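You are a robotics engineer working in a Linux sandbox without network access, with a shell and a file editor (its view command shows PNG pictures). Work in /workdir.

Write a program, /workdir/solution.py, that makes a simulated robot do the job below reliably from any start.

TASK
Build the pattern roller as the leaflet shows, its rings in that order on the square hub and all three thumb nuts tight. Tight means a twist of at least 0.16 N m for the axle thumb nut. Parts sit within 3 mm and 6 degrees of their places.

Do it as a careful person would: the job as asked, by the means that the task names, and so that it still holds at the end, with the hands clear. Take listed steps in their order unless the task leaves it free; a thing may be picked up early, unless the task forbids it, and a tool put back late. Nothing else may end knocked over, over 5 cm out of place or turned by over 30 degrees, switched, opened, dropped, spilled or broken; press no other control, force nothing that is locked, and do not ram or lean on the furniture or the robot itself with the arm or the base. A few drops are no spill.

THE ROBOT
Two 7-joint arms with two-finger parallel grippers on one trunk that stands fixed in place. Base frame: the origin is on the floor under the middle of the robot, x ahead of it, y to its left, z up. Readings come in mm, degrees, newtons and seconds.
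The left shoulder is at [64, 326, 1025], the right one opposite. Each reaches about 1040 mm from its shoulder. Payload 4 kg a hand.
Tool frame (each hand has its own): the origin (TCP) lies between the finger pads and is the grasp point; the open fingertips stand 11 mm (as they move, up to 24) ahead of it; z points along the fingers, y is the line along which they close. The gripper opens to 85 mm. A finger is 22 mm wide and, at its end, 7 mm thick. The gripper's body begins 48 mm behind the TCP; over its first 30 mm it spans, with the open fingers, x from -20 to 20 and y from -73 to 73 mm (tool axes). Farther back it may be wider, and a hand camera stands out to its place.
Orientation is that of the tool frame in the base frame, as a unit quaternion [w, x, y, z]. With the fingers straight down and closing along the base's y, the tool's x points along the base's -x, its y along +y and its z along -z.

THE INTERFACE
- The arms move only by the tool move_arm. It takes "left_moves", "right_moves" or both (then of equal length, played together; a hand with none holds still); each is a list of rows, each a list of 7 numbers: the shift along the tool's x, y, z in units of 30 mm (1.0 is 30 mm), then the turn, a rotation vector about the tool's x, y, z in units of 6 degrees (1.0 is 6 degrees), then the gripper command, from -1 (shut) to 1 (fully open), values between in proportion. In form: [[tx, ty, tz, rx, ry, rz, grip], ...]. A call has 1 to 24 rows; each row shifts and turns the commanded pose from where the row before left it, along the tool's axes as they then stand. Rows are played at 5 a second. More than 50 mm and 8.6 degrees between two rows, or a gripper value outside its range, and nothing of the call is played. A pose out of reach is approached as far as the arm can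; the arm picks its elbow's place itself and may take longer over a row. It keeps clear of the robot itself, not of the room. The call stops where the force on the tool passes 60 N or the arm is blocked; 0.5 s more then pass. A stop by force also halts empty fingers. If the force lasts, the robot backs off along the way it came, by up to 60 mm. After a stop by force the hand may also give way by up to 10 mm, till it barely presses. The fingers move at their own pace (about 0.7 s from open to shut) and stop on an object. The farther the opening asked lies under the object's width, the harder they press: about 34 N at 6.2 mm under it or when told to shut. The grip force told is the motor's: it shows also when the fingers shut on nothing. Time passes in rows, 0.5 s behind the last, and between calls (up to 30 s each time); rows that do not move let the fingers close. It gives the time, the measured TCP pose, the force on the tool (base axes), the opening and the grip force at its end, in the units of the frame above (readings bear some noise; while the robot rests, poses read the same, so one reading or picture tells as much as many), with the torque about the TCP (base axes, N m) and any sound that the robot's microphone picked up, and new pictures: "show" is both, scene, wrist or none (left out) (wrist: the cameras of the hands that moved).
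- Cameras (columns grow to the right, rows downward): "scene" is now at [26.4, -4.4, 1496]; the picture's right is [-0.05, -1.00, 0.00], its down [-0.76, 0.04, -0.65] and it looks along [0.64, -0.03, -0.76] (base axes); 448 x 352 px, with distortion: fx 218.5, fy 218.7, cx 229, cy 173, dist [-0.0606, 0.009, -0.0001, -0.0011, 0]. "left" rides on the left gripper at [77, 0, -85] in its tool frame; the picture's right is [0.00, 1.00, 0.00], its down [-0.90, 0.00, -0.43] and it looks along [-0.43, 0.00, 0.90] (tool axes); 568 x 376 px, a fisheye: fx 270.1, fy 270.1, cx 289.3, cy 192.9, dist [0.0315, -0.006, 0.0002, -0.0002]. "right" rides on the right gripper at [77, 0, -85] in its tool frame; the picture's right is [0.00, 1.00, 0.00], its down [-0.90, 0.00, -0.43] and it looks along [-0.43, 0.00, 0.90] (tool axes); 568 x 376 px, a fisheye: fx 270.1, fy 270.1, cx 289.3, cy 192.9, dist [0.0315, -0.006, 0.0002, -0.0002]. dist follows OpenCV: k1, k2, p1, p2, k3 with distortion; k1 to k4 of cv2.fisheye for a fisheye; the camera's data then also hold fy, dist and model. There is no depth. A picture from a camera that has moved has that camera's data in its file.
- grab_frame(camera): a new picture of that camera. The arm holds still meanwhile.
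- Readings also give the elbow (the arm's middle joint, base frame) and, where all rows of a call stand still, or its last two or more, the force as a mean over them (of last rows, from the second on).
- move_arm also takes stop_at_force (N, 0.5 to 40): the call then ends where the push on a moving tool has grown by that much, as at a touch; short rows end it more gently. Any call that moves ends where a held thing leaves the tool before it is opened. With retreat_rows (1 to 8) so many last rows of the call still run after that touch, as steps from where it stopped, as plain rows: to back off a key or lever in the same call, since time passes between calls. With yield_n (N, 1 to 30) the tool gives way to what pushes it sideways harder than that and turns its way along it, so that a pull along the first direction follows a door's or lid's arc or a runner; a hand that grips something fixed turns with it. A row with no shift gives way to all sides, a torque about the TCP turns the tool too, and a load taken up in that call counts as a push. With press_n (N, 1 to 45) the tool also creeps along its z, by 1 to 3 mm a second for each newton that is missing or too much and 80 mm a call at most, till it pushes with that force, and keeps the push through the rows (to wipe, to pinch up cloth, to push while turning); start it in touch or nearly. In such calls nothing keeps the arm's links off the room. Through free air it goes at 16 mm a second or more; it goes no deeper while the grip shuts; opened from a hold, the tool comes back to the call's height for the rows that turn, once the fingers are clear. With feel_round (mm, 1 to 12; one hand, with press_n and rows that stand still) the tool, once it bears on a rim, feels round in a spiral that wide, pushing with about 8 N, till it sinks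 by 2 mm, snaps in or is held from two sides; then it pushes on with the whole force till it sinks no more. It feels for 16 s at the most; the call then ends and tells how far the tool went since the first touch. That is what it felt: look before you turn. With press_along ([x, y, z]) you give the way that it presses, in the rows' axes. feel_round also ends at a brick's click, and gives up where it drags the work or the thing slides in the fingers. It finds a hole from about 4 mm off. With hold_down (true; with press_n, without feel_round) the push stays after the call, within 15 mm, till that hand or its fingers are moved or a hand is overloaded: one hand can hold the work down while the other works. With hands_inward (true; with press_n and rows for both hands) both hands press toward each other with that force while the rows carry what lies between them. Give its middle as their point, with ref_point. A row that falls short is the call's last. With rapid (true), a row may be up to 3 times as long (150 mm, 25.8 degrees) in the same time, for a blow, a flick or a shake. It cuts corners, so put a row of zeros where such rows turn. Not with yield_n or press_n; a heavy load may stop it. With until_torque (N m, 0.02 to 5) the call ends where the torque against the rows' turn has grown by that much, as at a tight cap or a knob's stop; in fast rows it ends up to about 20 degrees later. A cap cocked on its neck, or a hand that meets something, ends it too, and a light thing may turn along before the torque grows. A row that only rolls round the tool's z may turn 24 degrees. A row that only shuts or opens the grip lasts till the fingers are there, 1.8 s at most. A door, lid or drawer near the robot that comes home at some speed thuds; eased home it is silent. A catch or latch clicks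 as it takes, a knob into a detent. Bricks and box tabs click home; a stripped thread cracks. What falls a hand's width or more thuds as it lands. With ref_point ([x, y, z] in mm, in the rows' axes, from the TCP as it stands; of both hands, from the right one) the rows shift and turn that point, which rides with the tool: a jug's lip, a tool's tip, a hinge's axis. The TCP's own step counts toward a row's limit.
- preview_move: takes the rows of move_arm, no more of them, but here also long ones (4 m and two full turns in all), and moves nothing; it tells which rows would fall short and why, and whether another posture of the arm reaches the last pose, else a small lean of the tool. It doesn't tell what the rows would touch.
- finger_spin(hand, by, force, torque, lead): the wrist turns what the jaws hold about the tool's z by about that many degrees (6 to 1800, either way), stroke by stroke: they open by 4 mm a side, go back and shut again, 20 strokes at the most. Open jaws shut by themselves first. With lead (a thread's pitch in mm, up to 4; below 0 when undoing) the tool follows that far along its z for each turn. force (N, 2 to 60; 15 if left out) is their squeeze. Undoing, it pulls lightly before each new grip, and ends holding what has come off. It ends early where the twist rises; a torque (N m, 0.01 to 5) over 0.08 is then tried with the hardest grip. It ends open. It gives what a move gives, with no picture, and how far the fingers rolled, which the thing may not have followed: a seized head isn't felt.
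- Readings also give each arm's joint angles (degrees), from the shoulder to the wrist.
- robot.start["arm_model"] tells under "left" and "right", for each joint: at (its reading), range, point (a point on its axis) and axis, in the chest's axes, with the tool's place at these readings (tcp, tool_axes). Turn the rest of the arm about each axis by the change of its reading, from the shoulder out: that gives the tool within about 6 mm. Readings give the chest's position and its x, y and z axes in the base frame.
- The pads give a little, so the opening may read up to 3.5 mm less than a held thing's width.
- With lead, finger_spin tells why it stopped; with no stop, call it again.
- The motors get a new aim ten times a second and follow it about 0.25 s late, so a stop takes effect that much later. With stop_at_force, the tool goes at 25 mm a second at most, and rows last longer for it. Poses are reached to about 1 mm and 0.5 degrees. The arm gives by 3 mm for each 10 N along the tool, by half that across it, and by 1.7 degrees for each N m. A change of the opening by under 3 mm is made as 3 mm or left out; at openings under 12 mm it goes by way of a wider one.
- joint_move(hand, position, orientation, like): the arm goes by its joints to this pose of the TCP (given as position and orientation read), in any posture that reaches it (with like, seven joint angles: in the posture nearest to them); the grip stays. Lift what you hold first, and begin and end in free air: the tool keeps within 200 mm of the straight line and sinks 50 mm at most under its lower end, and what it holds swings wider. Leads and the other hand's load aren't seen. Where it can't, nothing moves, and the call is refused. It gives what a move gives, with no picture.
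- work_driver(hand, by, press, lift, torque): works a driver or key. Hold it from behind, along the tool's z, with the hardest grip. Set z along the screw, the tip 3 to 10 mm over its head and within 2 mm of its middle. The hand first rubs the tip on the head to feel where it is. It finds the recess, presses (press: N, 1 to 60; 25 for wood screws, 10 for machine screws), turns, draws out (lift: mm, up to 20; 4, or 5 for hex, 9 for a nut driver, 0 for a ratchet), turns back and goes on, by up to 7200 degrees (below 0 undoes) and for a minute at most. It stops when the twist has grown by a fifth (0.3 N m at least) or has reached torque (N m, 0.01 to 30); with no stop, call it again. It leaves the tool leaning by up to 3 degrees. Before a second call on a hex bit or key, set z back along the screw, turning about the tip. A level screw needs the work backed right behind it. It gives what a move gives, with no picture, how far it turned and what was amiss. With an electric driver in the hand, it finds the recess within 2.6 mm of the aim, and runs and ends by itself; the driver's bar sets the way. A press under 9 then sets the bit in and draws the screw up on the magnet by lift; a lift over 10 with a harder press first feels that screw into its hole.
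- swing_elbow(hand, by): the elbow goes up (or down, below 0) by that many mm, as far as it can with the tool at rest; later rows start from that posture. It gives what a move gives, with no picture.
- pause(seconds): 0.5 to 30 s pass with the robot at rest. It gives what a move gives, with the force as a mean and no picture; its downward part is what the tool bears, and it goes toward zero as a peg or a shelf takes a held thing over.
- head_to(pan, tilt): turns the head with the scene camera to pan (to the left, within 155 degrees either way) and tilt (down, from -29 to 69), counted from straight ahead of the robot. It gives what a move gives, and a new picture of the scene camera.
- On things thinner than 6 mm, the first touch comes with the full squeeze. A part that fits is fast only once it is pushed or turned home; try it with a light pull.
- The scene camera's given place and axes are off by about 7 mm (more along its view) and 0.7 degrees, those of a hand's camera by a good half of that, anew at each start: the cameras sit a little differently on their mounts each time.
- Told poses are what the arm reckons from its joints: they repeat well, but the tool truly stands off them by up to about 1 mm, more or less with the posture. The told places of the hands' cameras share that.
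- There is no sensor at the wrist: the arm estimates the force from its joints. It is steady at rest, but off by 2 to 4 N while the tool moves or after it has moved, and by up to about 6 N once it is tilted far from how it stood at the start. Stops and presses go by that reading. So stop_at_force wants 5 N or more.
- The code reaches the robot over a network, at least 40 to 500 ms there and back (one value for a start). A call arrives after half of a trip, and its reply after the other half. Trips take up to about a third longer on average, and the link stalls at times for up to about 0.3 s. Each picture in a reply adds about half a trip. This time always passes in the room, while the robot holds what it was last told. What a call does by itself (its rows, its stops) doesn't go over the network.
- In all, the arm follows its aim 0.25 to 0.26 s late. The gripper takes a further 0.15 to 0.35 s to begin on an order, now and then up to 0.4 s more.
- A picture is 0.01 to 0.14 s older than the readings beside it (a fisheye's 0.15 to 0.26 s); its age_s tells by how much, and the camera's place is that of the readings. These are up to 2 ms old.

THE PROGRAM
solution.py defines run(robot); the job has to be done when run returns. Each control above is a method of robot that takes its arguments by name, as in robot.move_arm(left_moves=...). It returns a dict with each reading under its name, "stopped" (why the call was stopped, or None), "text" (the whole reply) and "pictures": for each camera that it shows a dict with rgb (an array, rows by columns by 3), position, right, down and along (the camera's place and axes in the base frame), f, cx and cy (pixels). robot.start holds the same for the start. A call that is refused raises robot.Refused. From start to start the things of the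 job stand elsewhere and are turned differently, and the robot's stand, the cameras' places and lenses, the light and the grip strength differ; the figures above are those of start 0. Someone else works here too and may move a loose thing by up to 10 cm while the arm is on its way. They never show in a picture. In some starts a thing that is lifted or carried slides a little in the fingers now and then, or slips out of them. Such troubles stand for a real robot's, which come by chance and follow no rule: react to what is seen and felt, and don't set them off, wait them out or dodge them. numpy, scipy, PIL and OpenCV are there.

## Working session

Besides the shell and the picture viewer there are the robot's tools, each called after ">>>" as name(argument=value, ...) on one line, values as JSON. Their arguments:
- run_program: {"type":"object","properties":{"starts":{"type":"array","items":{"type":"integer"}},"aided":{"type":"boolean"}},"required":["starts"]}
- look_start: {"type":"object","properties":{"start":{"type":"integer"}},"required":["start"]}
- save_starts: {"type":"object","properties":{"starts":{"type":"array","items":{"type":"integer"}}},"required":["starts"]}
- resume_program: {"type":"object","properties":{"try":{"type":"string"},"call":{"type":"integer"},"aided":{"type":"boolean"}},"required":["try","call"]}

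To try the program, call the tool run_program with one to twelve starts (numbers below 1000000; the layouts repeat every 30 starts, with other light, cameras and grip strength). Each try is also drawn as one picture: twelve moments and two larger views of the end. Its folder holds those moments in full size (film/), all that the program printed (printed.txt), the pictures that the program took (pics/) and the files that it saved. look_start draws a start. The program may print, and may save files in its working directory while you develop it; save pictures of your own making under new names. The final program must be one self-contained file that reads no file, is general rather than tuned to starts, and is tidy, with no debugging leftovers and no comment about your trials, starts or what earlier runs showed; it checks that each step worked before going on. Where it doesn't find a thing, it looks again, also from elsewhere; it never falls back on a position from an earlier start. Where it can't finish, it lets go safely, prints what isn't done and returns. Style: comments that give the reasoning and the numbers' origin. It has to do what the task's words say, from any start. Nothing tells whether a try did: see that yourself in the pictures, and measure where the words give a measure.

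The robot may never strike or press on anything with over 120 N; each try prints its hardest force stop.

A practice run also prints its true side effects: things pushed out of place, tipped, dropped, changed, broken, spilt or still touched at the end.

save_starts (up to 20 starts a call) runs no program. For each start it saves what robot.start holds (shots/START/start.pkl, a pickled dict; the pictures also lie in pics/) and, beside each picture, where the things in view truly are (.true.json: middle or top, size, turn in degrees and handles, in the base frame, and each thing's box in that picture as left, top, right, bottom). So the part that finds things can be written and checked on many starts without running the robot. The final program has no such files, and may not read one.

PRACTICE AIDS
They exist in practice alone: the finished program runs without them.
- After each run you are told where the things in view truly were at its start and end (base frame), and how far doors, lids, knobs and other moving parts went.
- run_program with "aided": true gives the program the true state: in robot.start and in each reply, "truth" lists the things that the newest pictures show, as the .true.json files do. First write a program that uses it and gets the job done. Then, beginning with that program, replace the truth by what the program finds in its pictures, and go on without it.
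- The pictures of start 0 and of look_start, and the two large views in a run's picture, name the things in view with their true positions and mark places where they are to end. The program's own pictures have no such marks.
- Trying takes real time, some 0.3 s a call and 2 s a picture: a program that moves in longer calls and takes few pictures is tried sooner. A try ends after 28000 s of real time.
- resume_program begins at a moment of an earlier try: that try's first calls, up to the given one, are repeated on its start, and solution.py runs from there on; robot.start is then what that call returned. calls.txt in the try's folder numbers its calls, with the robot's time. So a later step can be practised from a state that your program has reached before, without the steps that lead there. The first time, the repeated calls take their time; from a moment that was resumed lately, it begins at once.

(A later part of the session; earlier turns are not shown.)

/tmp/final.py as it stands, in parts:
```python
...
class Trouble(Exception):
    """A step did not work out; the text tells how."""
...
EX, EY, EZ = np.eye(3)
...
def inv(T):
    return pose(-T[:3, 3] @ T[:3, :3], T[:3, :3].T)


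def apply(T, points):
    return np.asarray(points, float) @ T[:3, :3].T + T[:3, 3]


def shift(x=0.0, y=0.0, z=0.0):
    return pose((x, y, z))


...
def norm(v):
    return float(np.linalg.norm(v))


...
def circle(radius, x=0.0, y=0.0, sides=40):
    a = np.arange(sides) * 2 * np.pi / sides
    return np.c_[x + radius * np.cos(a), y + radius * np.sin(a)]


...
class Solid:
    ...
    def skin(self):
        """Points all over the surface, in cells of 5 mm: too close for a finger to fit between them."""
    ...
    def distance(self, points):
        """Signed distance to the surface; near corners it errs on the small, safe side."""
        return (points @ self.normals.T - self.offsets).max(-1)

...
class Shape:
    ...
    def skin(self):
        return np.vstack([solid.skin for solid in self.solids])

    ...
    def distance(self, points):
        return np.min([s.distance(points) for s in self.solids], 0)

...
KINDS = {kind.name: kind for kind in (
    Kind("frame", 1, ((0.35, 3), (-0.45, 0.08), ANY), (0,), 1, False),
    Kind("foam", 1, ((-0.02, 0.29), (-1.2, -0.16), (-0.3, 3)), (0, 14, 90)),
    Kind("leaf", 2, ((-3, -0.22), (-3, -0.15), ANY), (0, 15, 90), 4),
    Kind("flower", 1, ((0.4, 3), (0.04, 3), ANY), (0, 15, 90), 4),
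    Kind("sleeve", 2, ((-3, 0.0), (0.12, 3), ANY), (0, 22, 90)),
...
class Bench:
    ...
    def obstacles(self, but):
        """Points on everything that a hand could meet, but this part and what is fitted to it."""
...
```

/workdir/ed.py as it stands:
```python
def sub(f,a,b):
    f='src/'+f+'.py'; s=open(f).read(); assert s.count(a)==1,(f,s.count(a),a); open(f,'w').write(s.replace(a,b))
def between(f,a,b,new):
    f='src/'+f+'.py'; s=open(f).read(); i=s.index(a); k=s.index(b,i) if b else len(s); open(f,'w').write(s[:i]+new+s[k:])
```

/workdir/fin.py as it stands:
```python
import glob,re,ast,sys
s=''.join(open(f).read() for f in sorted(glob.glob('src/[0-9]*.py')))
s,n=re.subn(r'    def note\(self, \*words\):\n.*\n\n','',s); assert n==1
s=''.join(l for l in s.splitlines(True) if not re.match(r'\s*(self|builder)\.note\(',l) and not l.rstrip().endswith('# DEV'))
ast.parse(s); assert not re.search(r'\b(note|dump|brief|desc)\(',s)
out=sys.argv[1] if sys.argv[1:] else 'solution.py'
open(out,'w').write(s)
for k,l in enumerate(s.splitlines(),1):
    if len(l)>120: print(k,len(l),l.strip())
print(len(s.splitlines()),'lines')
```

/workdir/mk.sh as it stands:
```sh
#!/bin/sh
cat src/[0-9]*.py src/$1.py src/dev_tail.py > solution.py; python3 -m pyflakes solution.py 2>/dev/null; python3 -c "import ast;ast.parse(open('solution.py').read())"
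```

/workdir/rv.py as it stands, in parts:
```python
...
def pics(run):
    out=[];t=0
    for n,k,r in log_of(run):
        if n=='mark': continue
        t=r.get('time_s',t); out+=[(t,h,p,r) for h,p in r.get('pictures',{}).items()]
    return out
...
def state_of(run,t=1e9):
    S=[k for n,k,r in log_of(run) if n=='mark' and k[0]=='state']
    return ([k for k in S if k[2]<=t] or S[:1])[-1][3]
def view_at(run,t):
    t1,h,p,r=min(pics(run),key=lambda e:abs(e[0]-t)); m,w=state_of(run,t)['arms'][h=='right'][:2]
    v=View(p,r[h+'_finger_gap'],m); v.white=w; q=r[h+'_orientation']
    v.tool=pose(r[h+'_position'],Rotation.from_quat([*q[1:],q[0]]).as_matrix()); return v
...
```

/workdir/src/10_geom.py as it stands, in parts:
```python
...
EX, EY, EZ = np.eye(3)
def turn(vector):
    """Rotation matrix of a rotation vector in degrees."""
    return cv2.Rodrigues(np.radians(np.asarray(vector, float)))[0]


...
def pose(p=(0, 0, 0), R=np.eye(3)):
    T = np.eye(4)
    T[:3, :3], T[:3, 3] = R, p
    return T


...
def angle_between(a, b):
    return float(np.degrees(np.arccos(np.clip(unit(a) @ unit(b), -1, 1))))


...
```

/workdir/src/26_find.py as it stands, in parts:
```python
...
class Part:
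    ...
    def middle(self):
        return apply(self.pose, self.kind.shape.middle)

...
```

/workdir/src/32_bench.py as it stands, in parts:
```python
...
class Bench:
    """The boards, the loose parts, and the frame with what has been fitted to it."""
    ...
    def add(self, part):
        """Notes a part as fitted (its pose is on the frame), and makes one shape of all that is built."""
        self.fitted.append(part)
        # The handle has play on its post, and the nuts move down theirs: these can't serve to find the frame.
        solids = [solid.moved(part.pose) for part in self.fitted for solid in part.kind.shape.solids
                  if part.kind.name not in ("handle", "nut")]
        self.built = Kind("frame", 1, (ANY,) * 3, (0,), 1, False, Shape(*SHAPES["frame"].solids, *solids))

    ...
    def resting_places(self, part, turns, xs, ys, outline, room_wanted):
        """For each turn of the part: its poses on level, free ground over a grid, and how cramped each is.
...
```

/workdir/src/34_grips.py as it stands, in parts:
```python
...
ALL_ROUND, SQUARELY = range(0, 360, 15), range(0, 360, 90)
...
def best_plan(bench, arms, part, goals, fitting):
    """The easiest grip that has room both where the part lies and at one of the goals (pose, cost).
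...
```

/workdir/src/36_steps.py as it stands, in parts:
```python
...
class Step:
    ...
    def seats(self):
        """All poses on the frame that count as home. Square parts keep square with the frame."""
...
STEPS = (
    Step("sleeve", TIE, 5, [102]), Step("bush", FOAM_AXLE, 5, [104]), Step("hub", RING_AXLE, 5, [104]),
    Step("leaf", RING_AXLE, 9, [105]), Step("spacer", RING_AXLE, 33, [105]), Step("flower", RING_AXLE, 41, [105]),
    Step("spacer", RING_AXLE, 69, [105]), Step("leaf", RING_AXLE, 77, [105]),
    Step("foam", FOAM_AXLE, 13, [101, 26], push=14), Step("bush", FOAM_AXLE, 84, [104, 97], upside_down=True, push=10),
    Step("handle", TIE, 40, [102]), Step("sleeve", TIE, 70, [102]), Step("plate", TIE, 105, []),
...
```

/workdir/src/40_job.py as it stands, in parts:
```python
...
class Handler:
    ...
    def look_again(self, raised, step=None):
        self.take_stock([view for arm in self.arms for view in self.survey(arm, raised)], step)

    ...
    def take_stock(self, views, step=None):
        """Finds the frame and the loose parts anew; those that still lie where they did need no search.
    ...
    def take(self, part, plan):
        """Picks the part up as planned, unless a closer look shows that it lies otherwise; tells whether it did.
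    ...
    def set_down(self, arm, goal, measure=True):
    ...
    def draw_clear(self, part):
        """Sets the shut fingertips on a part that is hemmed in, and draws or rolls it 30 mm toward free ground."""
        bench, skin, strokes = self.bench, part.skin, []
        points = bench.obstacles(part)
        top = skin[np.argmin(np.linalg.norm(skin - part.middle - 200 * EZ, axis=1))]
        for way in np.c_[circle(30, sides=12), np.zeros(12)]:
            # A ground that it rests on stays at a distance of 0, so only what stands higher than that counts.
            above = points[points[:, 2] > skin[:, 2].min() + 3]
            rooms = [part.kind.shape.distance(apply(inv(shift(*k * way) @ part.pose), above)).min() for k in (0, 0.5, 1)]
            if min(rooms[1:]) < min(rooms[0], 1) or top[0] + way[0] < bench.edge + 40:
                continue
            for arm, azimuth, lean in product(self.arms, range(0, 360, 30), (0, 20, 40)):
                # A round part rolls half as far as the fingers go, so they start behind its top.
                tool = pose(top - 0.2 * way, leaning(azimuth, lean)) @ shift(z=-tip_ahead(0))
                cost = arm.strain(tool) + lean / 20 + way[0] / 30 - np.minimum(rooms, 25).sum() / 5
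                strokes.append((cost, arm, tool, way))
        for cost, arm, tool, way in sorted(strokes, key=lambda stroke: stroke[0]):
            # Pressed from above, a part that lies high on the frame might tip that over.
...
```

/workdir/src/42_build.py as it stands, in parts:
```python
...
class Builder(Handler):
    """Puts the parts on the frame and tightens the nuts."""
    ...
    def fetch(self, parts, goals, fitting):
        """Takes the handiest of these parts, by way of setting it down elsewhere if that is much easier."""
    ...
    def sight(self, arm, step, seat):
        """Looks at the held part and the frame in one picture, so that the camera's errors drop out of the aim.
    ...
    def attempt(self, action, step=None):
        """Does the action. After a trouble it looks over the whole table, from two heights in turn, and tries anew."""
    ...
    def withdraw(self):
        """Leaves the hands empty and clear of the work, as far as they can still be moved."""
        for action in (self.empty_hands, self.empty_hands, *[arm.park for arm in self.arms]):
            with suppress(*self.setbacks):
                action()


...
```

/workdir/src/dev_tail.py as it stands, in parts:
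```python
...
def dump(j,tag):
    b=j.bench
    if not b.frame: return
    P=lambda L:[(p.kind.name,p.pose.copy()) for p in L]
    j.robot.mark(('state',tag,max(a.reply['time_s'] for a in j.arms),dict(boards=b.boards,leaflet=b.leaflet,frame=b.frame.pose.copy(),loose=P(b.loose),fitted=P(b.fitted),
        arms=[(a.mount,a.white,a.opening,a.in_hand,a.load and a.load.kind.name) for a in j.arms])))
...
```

```bash
cd /workdir && cat > /tmp/p.py <<'EOF'
from ed import *
sub('40_job','''        points = bench.obstacles(part)
        top = skin[np.argmin(np.linalg.norm(skin - part.middle - 200 * EZ, axis=1))]
        for way in np.c_[circle(30, sides=12), np.zeros(12)]:
            # A ground that it rests on stays at a distance of 0, so only what stands higher than that counts.
            above = points[points[:, 2] > skin[:, 2].min() + 3]
            rooms = [part.kind.shape.distance(apply(inv(shift(*k * way) @ part.pose), above)).min() for k in (0, 0.5, 1)]
''','''        points, shape = bench.obstacles(part), part.kind.shape
        top = skin[np.argmin(np.linalg.norm(skin - part.middle - 200 * EZ, axis=1))]
        # The part always touches the ground that it rests on, so only what stands higher hems it in.
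        walls = points[points[:, 2] > skin[:, 2].min() + 3]
        for way in np.c_[circle(30, sides=12), np.zeros(12)]:
            rooms = [shape.distance(apply(inv(shift(*k * way) @ part.pose), walls)).min() for k in (0, 0.5, 1)]
''')
EOF
python3 - < /tmp/p.py; python3 fin.py /tmp/final.py; cat e20.py; cat e7.py; cat src/dev_tail.py
```

```text
2093 lines
import sys; sys.argv=sys.argv[:1]
from e19 import *
import builtins
def case(run,t,n,items,drop=()):
    S=state_of(run,t); j=G(); b=j.bench; b.boards=S['boards']; b.leaflet=S['leaflet']; b.frame=Part(KINDS['frame'],S['frame'])
    b.fitted=[Part(KINDS[m],p) for m,p in S['fitted']]
    if b.fitted: b.add(b.fitted.pop())
    b.loose=[Part(KINDS[m],p) for m,p in S['loose']]; k=STEPS[n].kind; new=[]
    b.loose=[p for p in b.loose if p.kind is not k]
    for xyz,R in items:
        p=Part(k,pose(np.array(xyz,float)-R@k.shape.middle,R)); p.pose=at_rest(p,b.boards); new.append(p)
    b.loose+=new; j.chain=[]; t0=time.time()
    for a in j.arms:
        a.pose=np.eye(4); a.force=0; a.reply={'stopped':None}; a.travel=a.feel=a.rise=a.move=lambda *p,**k:None
    j.use=lambda a:None; j.note=lambda *w: j.chain.append(w[0]) if 'draw ' in w[0] else None
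    try: j.fetch(new,[(b.frame.pose@s,0.) for s in STEPS[n].seats()],True); r='ok'
    except Trouble as t: r=str(t)
    print(run,j.chain,r,round(time.time()-t0))
import lib; lib.desc=desc
L=lambda yaw,tilt: turn(yaw*EZ)@turn(tilt*EX)
case('030_start22',1300,10,[((867,-389,755),L(-109,90))])
case('030_start22',1300,10,[((867,-389,755),L(71,90))])
case('030_start0',900,8,[((873,79,767),L(5,90))])
case('030_start0',900,8,[((858,79,767),L(5,90))])
case('030_start20',1300,11,[((573,-110,752),L(62,90))])
case('030_start15',300,1,[((591,-31,756),L(98,115))])
# replay take_stock on a logged survey: e7.py RUNsS:t (t=0: first look)
from rv import *
import time, functools, rv
from multiprocessing import Pool
np.set_printoptions(precision=0,suppress=True,linewidth=200)
rv.log_of=functools.lru_cache(1)(rv.log_of)
class H(Handler):
    def __init__(s): s.bench=Bench()
    def note(s,*w): s.last=w
def one(a):
    r,t=a.split(':'); r=r.replace('s','_start'); t=float(t); P=[p[0] for p in pics(r)]
    ts=P[:14] if t==0 else [x for x in P if x<=t][-14:]
    V=[view_at(r,x) for x in ts]; S=state_of(r,t if t else 0)
    if t==0: S=[k[3] for n,k,_ in rv.log_of(r) if n=='mark' and k[0]=='state'][0]
    j=H(); b=j.bench; b.boards=S['boards']; b.leaflet=S['leaflet']
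    if t:
        b.frame=Part(KINDS['frame'],S['frame']); b.fitted=[Part(KINDS[n],p) for n,p in S['fitted']]
        if b.fitted: b.add(b.fitted.pop())
    t0=time.time(); j.take_stock(V); out=[f'{a} {time.time()-t0:.0f}s n={len(b.loose)} '+' '.join(j.last[1:])]
    T=truth_of(int(r.split('start')[1])) if t==0 else []
    for p in b.loose:
        tr=[np.array(x['centre']) for x in T if NAME.get(x['name'][:4])==p.kind.name]; e=min(tr,key=lambda c:norm(c-p.middle))-p.middle if tr else 0*p.middle
        if p.kind.name=='nut' and (t or p.score<.62 or 2.5<norm(e)<20) or p.kind.name not in('nut','handle','plate') and norm(e)>3.5: out.append(f'   {p.kind.name} {p.middle} tilt {angle_between(p.pose[:3,2],EZ):.0f} s{p.score:.2f} err {e}')
    return '\n'.join(out)
if __name__=='__main__':
    A=sum([[x.replace('_start','s')+':0' for x in runs(a)] if ':' not in a else [a] for a in sys.argv[1:]],[])
    with Pool(2) as p:
        for o in p.imap(one,A): print(o,flush=True)

import pickle,os,traceback
np.set_printoptions(precision=1,suppress=True,linewidth=200)
def desc(T): return f"az{heading(np.cross(EZ,T[:3,1])):.0f}/l{np.degrees(np.arctan2(T[2,0],-T[2,2])):.0f}"+(f"s{np.degrees(np.arcsin(T[2,1])):.0f}" if abs(T[2,1])>.1 else "")
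class Log:
    def __init__(s,robot):
        s._r=robot; s.start=robot.start; s.Refused=robot.Refused; s.log=[]
    def __getattr__(s,n):
        f=getattr(s._r,n)
        def g(**k):
            r=f(**k); s.log.append((n,k,r)); return r
        return g
    def mark(s,t): s.log.append(('mark',t,None))
    def save(s): pickle.dump((s.start,s.log),open('log.pkl','wb'))
def dump(j,tag):
    b=j.bench
    if not b.frame: return
    P=lambda L:[(p.kind.name,p.pose.copy()) for p in L]
    j.robot.mark(('state',tag,max(a.reply['time_s'] for a in j.arms),dict(boards=b.boards,leaflet=b.leaflet,frame=b.frame.pose.copy(),loose=P(b.loose),fitted=P(b.fitted),
        arms=[(a.mount,a.white,a.opening,a.in_hand,a.load and a.load.kind.name) for a in j.arms])))
def restore(j,run,tag):
    S=[k[3] for n,k,r in pickle.load(open(f'/workdir/runs/{run}/log.pkl','rb'))[1] if n=='mark' and k[0]=='state' and k[1]==tag][-1]
    b=j.bench; b.boards,b.leaflet,b.frame=S['boards'],S['leaflet'],Part(KINDS['frame'],S['frame']); b.loose=[Part(KINDS[n],p) for n,p in S['loose']]
    b.fitted=[Part(KINDS[n],p) for n,p in S['fitted']]
    if b.fitted: b.add(b.fitted.pop())
    for a,(m,w,o,h,l) in zip(j.arms,S['arms']):
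        a.mount,a.white,a.opening,a.in_hand,a.load=m,w,o,h,l and Part(KINDS[l],np.eye(4)); a.held_gap=a.gap
def brief(a,tag=''):
    r=a.reply
    print(f"{tag} t={r['time_s']} p={a.pose[:3,3]} F={a.force} M={np.round(a.torque*1000)} gap={a.gap}",r['stopped'] or '', ' | '.join(l for l in r['text'].split('\n') if not l.startswith(('time_s','left','right','chest','head','stopped'))))
def run(robot):
    import sys
    robot=Log(robot); out=sys.stdout; sys.stdout=open('notes.txt','w')
    try: main(robot)
    except Exception: print(traceback.format_exc()[-900:])
    finally:
        robot.save(); sys.stdout.close(); sys.stdout=out; print(''.join(open('notes.txt').readlines()[-TAIL:]))
```

```bash
cd /workdir && cat src/30_arm.py src/00_head.py
```

```text
# ---------------------------------------------------------------- the arms

# Elbow up and wrist joints in mid-range, with the hand leaning out and its camera on top.
POSTURE = [0, 30, -10, 100, 10, 25, 0]
# Whatever travels stays above this height: the frame's threads, the tallest things there, end at 867.
CLEAR = 882.0


def camera_at(place, azimuth, lean):
    """The tool's pose that puts its camera at this place."""
    return pose(place, leaning(azimuth, lean) @ CAMERA[:3, :3]) @ inv(CAMERA)


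def at_height(tool, z):
    return shift(z=z - tool[2, 3]) @ tool


class Arm:
    """One arm. Each move counts from the last reading, so errors do not add up."""

    def __init__(self, robot, name):
        self.robot, self.name = robot, name
        self.side = 1 if name == "left" else -1
        self.shoulder = np.array([64.0, 326.0 * self.side, 1025.0])
        self.home = camera_at((570, 330 * self.side, 1080), 0, 30)
        self.mount, self.white = np.eye(4), None
        self.opening = 85.0
        self.load, self.in_hand, self.held_gap = None, np.eye(4), 0.0
        self.read(robot.start)

    def read(self, reply):
        w, x, y, z = reply[self.name + "_orientation"]
        self.pose = pose(reply[self.name + "_position"], Rotation.from_quat([x, y, z, w]).as_matrix())
        self.force = np.array(reply[self.name + "_ft_force"], float)  # DEV
        self.torque = np.array(reply[self.name + "_ft_torque"], float)  # DEV
        self.gap, self.squeeze = reply[self.name + "_finger_gap"], reply[self.name + "_grip_force"]
        self.joints = np.array(reply[self.name + "_joint angles"], float)
        self.reply = reply

    def rows_through(self, poses, step, swing_step):
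        """The rows that lead through the poses, and for each row the number of the pose that it heads for."""
        rows, aims, here = [], [], self.pose
        for number, there in enumerate(poses):
            travel = there[:3, 3] - here[:3, 3]
            swing = turn_vector(here[:3, :3].T @ there[:3, :3])
            count = max(1, int(np.ceil(max(norm(travel) / step, norm(swing) / swing_step) - 1e-6)))
            for k in range(count):
                axes = here[:3, :3] @ turn(swing * k / count)
                rows.append([*(travel @ axes / count / 30), *(swing / count / 6), self.opening / 42.5 - 1])
                aims.append(number)
            here = there
        return np.array(rows).tolist(), aims

    def can(self, *poses):
        """Whether the arm gets through these poses without changing its posture."""
        rows, _ = self.rows_through(poses, 400.0, 60.0)
        return "fall short" not in self.robot.preview_move(**{self.name + "_moves": rows})["text"]

    def move(self, *poses, step=40.0, picture=False, pardons=8, **options):
        """Goes through the poses in straight lines; tells whether it did so without a stop."""
        # The fisheye's picture is a quarter of a second old, so the hand first rests for two rows.
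        rows, aims = self.rows_through(poses + poses[-1:] * 2 * picture, step, 8.0)
        for first in range(0, len(rows), 24):
            show = {"show": "wrist"} if picture and first + 24 >= len(rows) else {}
            self.read(self.robot.move_arm(**{self.name + "_moves": rows[first:first + 24]}, **show, **options))
            stop = self.reply["stopped"] or ""
            # The foam yields so easily that the pads often feel it gone while they still have it.
            if "left the tool" in stop and self.holds_foam and pardons:
                row = re.search(r"row (\d+)", stop)
                aim = min(aims[first + int(row[1]) - 1 if row else first], len(poses) - 1)
                return self.move(*poses[aim:], step=step, picture=picture, pardons=pardons - 1, **options)
            if stop:
                return False
        return True

    def feel(self, *poses, force):
        """Goes through the poses until it meets this force; tells whether it came to their end without."""
        if not self.move(*poses, stop_at_force=force):
            return False
        # Where something has held the hand up with less, the commanded pose has run ahead, and is taken back.
        if norm((poses[-1] - self.pose)[:3, 3]) > 2.5:
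            reached, self.pose = self.pose, poses[-1]
            self.move(reached)
        return True

    def go(self, *poses, **options):
        """A move through free air, which must arrive."""
        if not self.move(*poses, **options):
            raise Trouble(f"the {self.name} arm was stopped: {self.reply['stopped']}")
        error = inv(poses[-1]) @ self.pose
        if norm(error[:3, 3]) > 5 or norm(turn_vector(error[:3, :3])) > 3:
            raise Trouble(f"the {self.name} arm fell short")

    def jump(self, goal):
        """Goes by the joints, which unwinds the wrist; in stages, where that is too much at once."""
        x, y, z, w = Rotation.from_matrix(goal[:3, :3]).as_quat().tolist()
        for share in (1, 0.5, 1, 0.25, 0.5, 1):
            like = self.joints + share * (POSTURE - self.joints)
            try:
                self.read(self.robot.joint_move(hand=self.name, position=goal[:3, 3].tolist(),
                                                orientation=[w, x, y, z], like=like.tolist()))
            except self.robot.Refused:
                print('refused', share, self.joints)  # DEV
                continue
            if share == 1:
                break
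        if norm(self.pose[:3, 3] - goal[:3, 3]) > 30:
            raise Trouble(f"the {self.name} arm finds no way")

    def open_to(self, opening, rows=1):
        self.opening = float(np.clip(opening, 0, 85))
        self.move(*[self.pose] * rows)

    @property
    def holds_foam(self):
        return bool(self.load) and self.load.kind.name == "foam"

    def holds(self):
        """Fingers that lose a hard part close further. Whether they have the foam, only a picture tells."""
        return self.holds_foam or self.gap > self.held_gap - 3

    def check_load(self):
        if not self.holds():
            raise Trouble(f"the {self.load.kind.name} has slipped out of the fingers")

    def view(self):
        reply = self.reply if self.name in self.reply.get("pictures", {}) else self.robot.grab_frame(camera=self.name)
        view = View(reply["pictures"][self.name], self.gap, self.mount)
        view.white = self.white
        return view

    def level(self, *poses):
        """The height of the TCP at which hand and load stay above CLEAR while they turn through these poses."""
        points = [solid.corners for solid in hand_solids(0)]
        if self.load:
            points.append(apply(self.in_hand, self.load.kind.shape.corners))
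        turns = [a[:3, :3] @ turn(k / 6 * turn_vector(a[:3, :3].T @ b[:3, :3]))
                 for a, b in zip(poses, poses[1:]) for k in range(7)]
        return CLEAR - min((np.vstack(points) @ R[2]).min() for R in turns)

    def rise(self):
        level = self.level(self.pose, self.pose)
        if self.pose[2, 3] < level - 3:
            self.go(at_height(self.pose, level))

    def low_route(self, goal, tops):
        """A way to the goal that keeps hand and load just above what stands there: what slips then falls least."""
        start, points = self.pose, np.vstack([solid.skin[::3] for solid in hand_solids(round(self.gap))[:14]])
        points = np.vstack([points, apply(self.in_hand, self.load.kind.shape.skin)])
        travel, swing = (goal - start)[:3, 3] * [1, 1, 0], turn_vector(start[:3, :3].T @ goal[:3, :3])
        count = int(max(norm(travel) / 25, norm(swing) / 6)) + 1
        route = [pose(start[:3, 3] + k * travel, start[:3, :3] @ turn(k * swing)) for k in np.linspace(0, 1, count + 1)]
        lifts = [(lookup(tops, at) + 14 - at[:, 2]).max() for at in (apply(tool, points) for tool in route)]
        # Each place is passed at the height that its neighbours need too, and a climb is never undone.
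        lifts = np.maximum.accumulate([max(0, *lifts[max(k - 1, 0):k + 2]) for k in range(count + 1)])
        return [shift(z=lift) @ tool for lift, tool in zip(lifts, route)]

    def travel(self, goal, then=(), tops=None, **options):
        """Up, across and down to the goal, in a posture from which the poses after it can be reached too."""
        for attempt in range(3):
            via = [self.home] if attempt == 1 else []
            level = self.level(self.pose, *via, goal)
            route = [at_height(p, max(level, p[2, 3])) for p in (self.pose, *via, goal)]
            if attempt == 0 and tops is not None:
                route = [at_height(p, min(p[2, 3], route[-1][2, 3])) for p in self.low_route(goal, tops)]
            if self.can(*route[:-1:len(route) // 12 + 1], route[-1], goal, *then):
                return self.go(*route, goal, **options)
            if attempt == 1:
                self.park()
                # A hand that leans back has its wrist far out, so it turns nearer to the shoulder than home is.
                spot = self.home[:3, 3] + 60 * EZ
                excess = max(0.0, norm(spot - WRIST * goal[:3, 2] - self.shoulder) - 660)
                self.jump(pose(spot - excess * EX, goal[:3, :3]))
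        raise Trouble(f"the {self.name} arm can't reach there")

    def park(self):
        """Goes home, out of the other arm's way, and unwinds the wrist if it has wound up."""
        self.rise()
        home = at_height(self.home, max(self.home[2, 3], self.level(self.pose, self.home)))
        if not self.can(home):
            self.move(pose(home[:3, 3] + 60 * EZ, self.pose[:3, :3]))
        elif self.move(home) and np.abs(self.joints[[4, 6]]).max() < 75:
            return
        self.jump(home)

    def strain(self, tools):
        """How awkward tool poses are for this arm; infinite where it can't hold them, there or at CLEAR above."""
        tcp, along = tools[..., :3, 3], tools[..., :3, 2]
        wrist = tcp - WRIST * along - self.shoulder
        flat = np.linalg.norm(wrist[..., :2], axis=-1)
        near, far = np.hypot(flat, wrist[..., 2]), np.hypot(flat, wrist[..., 2] + CLEAR + 25 - tcp[..., 2])
        # The hand's roll from the pose with the camera on the far side; the last joint gives 175 degrees.
        side, out = tools[..., :2, 1], tcp[..., :2] - self.shoulder[:2]
        between = np.arctan2(side[..., 1], side[..., 0]) - np.arctan2(out[..., 1], out[..., 0])
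        roll = np.abs(wrap(np.degrees(between) + 90))
        cost = (roll / 100) ** 2 + (np.maximum(far - 650, 0) / 60) ** 2 + (np.maximum(380 - near, 0) / 80) ** 2
        # The other arm waits 330 mm out on its side. Stretched, an arm measures 733 mm to the wrist; folded, 245.
        across = -self.side * tcp[..., 1]
        possible = (far < 712) & (near > 300) & (roll < 140) & (along[..., 2] < -0.3) & (across < 170)
        return np.where(possible, cost + (np.maximum(across - 60, 0) / 80) ** 2, np.inf)
"""Builds the pattern roller as its leaflet shows, and tightens the three thumb nuts.

1. Both hand cameras look over the table and are calibrated on its stains. Each part is found by fitting
   the edges of its shape to these pictures, in whatever way it stands, leans or lies.
2. The frame is stood between the boards, where both arms reach it.
3. The parts follow in the leaflet's order. Each is looked at twice on the way down to it, gripped where the
   hand has room (or set down and gripped anew), sighted over its post, lowered by feel and seen at its seat.
4. The right hand holds the handle while the left runs each nut down until it withstands the twist.

A step that fails its check raises Trouble: the hands are emptied, the table is surveyed again, and the step
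is tried anew. Lengths are in mm and angles in degrees. A pose is a 4 x 4 matrix, as a rule in the base frame.
"""
import re
from contextlib import suppress
from functools import cached_property, lru_cache, partial
from itertools import product

import cv2
import numpy as np
from scipy.spatial.transform import Rotation


class Trouble(Exception):
    """A step did not work out; the text tells how."""
```

```bash
cd /workdir && cat > src/t15.py <<'EOF'
TAIL=1
def main(robot):
    rng=np.random.default_rng(int(abs(robot.start['left_position'][0]*robot.start['right_position'][1]*10))+1)
    j=Builder(robot); b=j.bench
    j.attempt(j.place_frame); dump(j,19)
    # lay the handle on its side, then have it fetched
    h=next(p for p in b.loose if p.kind.name=='handle')
    names=list(rng.choice(['sleeve','bush','foam','nut','spacer','leaf','hub','flower'],3,replace=False))
    def draw(name):
        p=[p for p in b.loose if p.kind.name==name][0]; S[name]=p.middle.copy(); j.note('DRAW',name,p.middle,f'tilt {angle_between(p.pose[:3,2],EZ):.0f}'); j.draw_clear(p)
    S={}
    for name in names: j.attempt(partial(draw,name))
    j.look_again(0); dump(j,18)
    for name in names:
        p=min([p for p in b.loose if p.kind.name==name],key=lambda p:norm(p.middle-S[name]),default=None)
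        j.note('NOW',name,p and p.middle-S[name],p and f'tilt {angle_between(p.pose[:3,2],EZ):.0f}')
    def lay():
        h=next(p for p in b.loose if p.kind.name=='handle')
        goals=[]
        turns=[turn(yaw*EZ)@turn(r*EX) for yaw in ALL_ROUND for r in (-65,65)]
        for R,(places,costs) in zip(turns,b.resting_places(h,turns,range(520,760,15),range(-420,421,15),h.kind.shape.corners,60)):
            goals+=[(shift(z=g)@places[k],costs[k]) for k in np.argsort(costs)[:7:3] for g in (0,3,6)]
        plan=best_plan(b,j.arms,h,goals,False)
        if not plan.arm: return j.note('cannot lay')
        if not j.take(h,plan): raise Trouble('retake')
        j.set_down(plan.arm,plan.goal)
    j.attempt(lay); j.look_again(0); dump(j,17)
    h=next(p for p in b.loose if p.kind.name=='handle'); j.note('HANDLE',h.middle,h.pose[2,:3]*100)
    step=STEPS[10]
    def get():
        h=[p for p in b.loose if p.kind.name=='handle']
        plan=j.fetch(h,[(b.frame.pose@s,0.) for s in step.seats()],True); j.sight(plan.arm,step,inv(b.frame.pose)@plan.goal); j.note('GOT IT')
    j.attempt(get,step); j.withdraw(); j.note('END')
EOF
./mk.sh t15; cat > e23.py <<'EOF'
# replay take_stock with a step: e23.py RUNsS:t:stepno
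from rv import *
import time, functools, rv
from multiprocessing import Pool
np.set_printoptions(precision=0,suppress=True,linewidth=200)
rv.log_of=functools.lru_cache(1)(rv.log_of)
class H(Handler):
    def __init__(s): s.bench=Bench()
    def note(s,*w): s.last=w
def one(a):
    r,t,n=a.split(':'); r=r.replace('s','_start'); t=float(t); P=[p[0] for p in pics(r)]
    ts=[x for x in P if x<=t][-14:]
    V=[view_at(r,x) for x in ts]; S=state_of(r,t)
    j=H(); b=j.bench; b.boards=S['boards']; b.leaflet=S['leaflet']
    b.frame=Part(KINDS['frame'],S['frame']); b.fitted=[Part(KINDS[m],p) for m,p in S['fitted']]
    if b.fitted: b.add(b.fitted.pop())
    b.loose=[Part(KINDS[m],p) for m,p in S['loose']]
    step=STEPS[len(b.fitted)]
    t0=time.time(); j.take_stock(V,step); out=[f'{a} {step} {time.time()-t0:.0f}s n={len(b.loose)} frame {b.frame.pose[:3,3]} '+' '.join(j.last[1:])]
    for p in b.loose:
        if p.kind is step.kind: out.append(f'   {p.kind.name} {p.middle} tilt {angle_between(p.pose[:3,2],EZ):.0f} s{p.score:.2f}')
    return '\n'.join(out)
if __name__=='__main__':
    with Pool(2) as p:
        for o in p.imap(one,sys.argv[1:]): print(o,flush=True)
EOF
for s in 10 12 15; do echo == $s; grep -E "stock|STEP|TROUBLE|DROP" runs/030_start$s/notes.txt | tail -n 22 | cut -c1-150; done
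```

```text
== 10
1018 STEP fit the handle on the tie post at 40 mm 
1096 STEP fit the sleeve on the tie post at 70 mm 
1125 STEP fit the plate on the tie post at 105 mm 
1153 STEP fit the nut on the foam axle at 118.5 mm 
1202 STEP fit the nut on the ring axle at 118.5 mm 
DROP at [651.8  39.  947.3] 13 16
1224 TROUBLE dropped on purpose
1273 stock 0.52 nut77 nut56
1326 STEP fit the nut on the tie post at 118.5 mm 
1363 TROUBLE the left arm was stopped: stopped in row 10 (left hand): the held thing left the tool; the commanded pose is now the measured one
1411 stock 0.53 nut54
1460 TROUBLE the left arm was stopped: stopped in row 14 (left hand): the held thing left the tool; the commanded pose is now the measured one
1517 stock 0.57 nut100
1551 TROUBLE the nut is no longer where it was
1611 stock 0.56 nut61
1654 TROUBLE the nut is no longer where it was
1710 stock 0.53 nut56
1752 TROUBLE the left arm was stopped: stopped in row 19 (left hand): the held thing left the tool; the commanded pose is now the measured one
1811 stock 0.57 nut95
1839 TROUBLE the nut is no longer where it was
1897 stock 0.54 nut58
1926 TROUBLE the nut is no longer where it was
== 12
285 STEP fit the hub on the ring axle at 5 mm 
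317 STEP fit the leaf on the ring axle at 9 mm 
352 STEP fit the spacer on the ring axle at 33 mm 
380 STEP fit the flower on the ring axle at 41 mm 
400 TROUBLE pushed on purpose
449 stock 0.69 lea73 flo75 sle78 pla78 han70 nut88 nut85 nut80 spa76 foa68 bus65
526 STEP fit the spacer on the ring axle at 69 mm 
553 STEP fit the leaf on the ring axle at 77 mm 
585 STEP fit the foam on the foam axle at 13 mm 
676 TROUBLE the frame is no longer where it was
725 stock 0.43 sle79 pla75 han68 nut88 nut85 nut83 bus64
725 TROUBLE the foam wasn't found
810 stock 0.43 sle83 pla82 han72 nut89 nut90 nut86 bus71
810 TROUBLE the foam wasn't found
888 stock 0.44 sle81 pla75 nut89 nut86 nut83 han67 bus65
888 TROUBLE the foam wasn't found
974 stock 0.42 sle78 pla75 nut83 nut84 nut81 han68 bus66
974 TROUBLE the foam wasn't found
1059 stock 0.43 sle81 pla82 nut88 nut89 nut86 han71 bus73
1059 TROUBLE the foam wasn't found
1135 stock 0.43 sle74 pla72 nut85 nut84 nut78 han65 bus65
1135 TROUBLE the foam wasn't found
== 15
0 STEP stand the frame where both arms reach it 
57 stock 0.71 foa77 lea91 lea85 flo81 sle87 sle76 pla81 han55 nut85 nut84 nut79 spa88 spa80 bus79 bus77 hub86
117 STEP fit the sleeve on the tie post at 5 mm 
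158 STEP fit the bush on the foam axle at 5 mm 
DROP at [633.6  -3.2 954. ] 22 25
184 TROUBLE dropped on purpose
235 stock 0.76 foa77 lea89 lea87 flo78 pla81 nut86 nut84 nut84 spa83 spa82 bus80 hub84 sle68 han66 bus56
275 TROUBLE the bush is no longer where it was
326 stock 0.80 foa77 lea89 lea75 flo80 pla74 nut88 nut84 nut72 spa80 spa82 bus76 hub83 sle75 han62 bus52
358 TROUBLE the bush is no longer where it was
408 stock 0.76 foa74 lea81 lea85 flo73 pla76 nut80 nut79 nut79 spa69 spa79 bus78 hub79 han71 sle67 bus51
440 TROUBLE the bush is no longer where it was
490 stock 0.76 foa75 lea87 lea89 flo79 pla86 nut87 nut84 nut82 spa86 spa80 bus79 hub80 han69 sle67 bus53
521 TROUBLE the bush is no longer where it was
571 stock 0.80 foa74 lea89 lea90 flo84 pla87 nut86 nut85 nut86 spa83 spa85 bus78 hub79 han73 sle76 bus50
602 TROUBLE the bush is no longer where it was
652 stock 0.76 foa75 lea83 lea83 flo78 pla83 nut85 nut85 nut84 spa78 spa77 bus77 hub78 han70 sle69
712 TROUBLE the left arm finds no way
```

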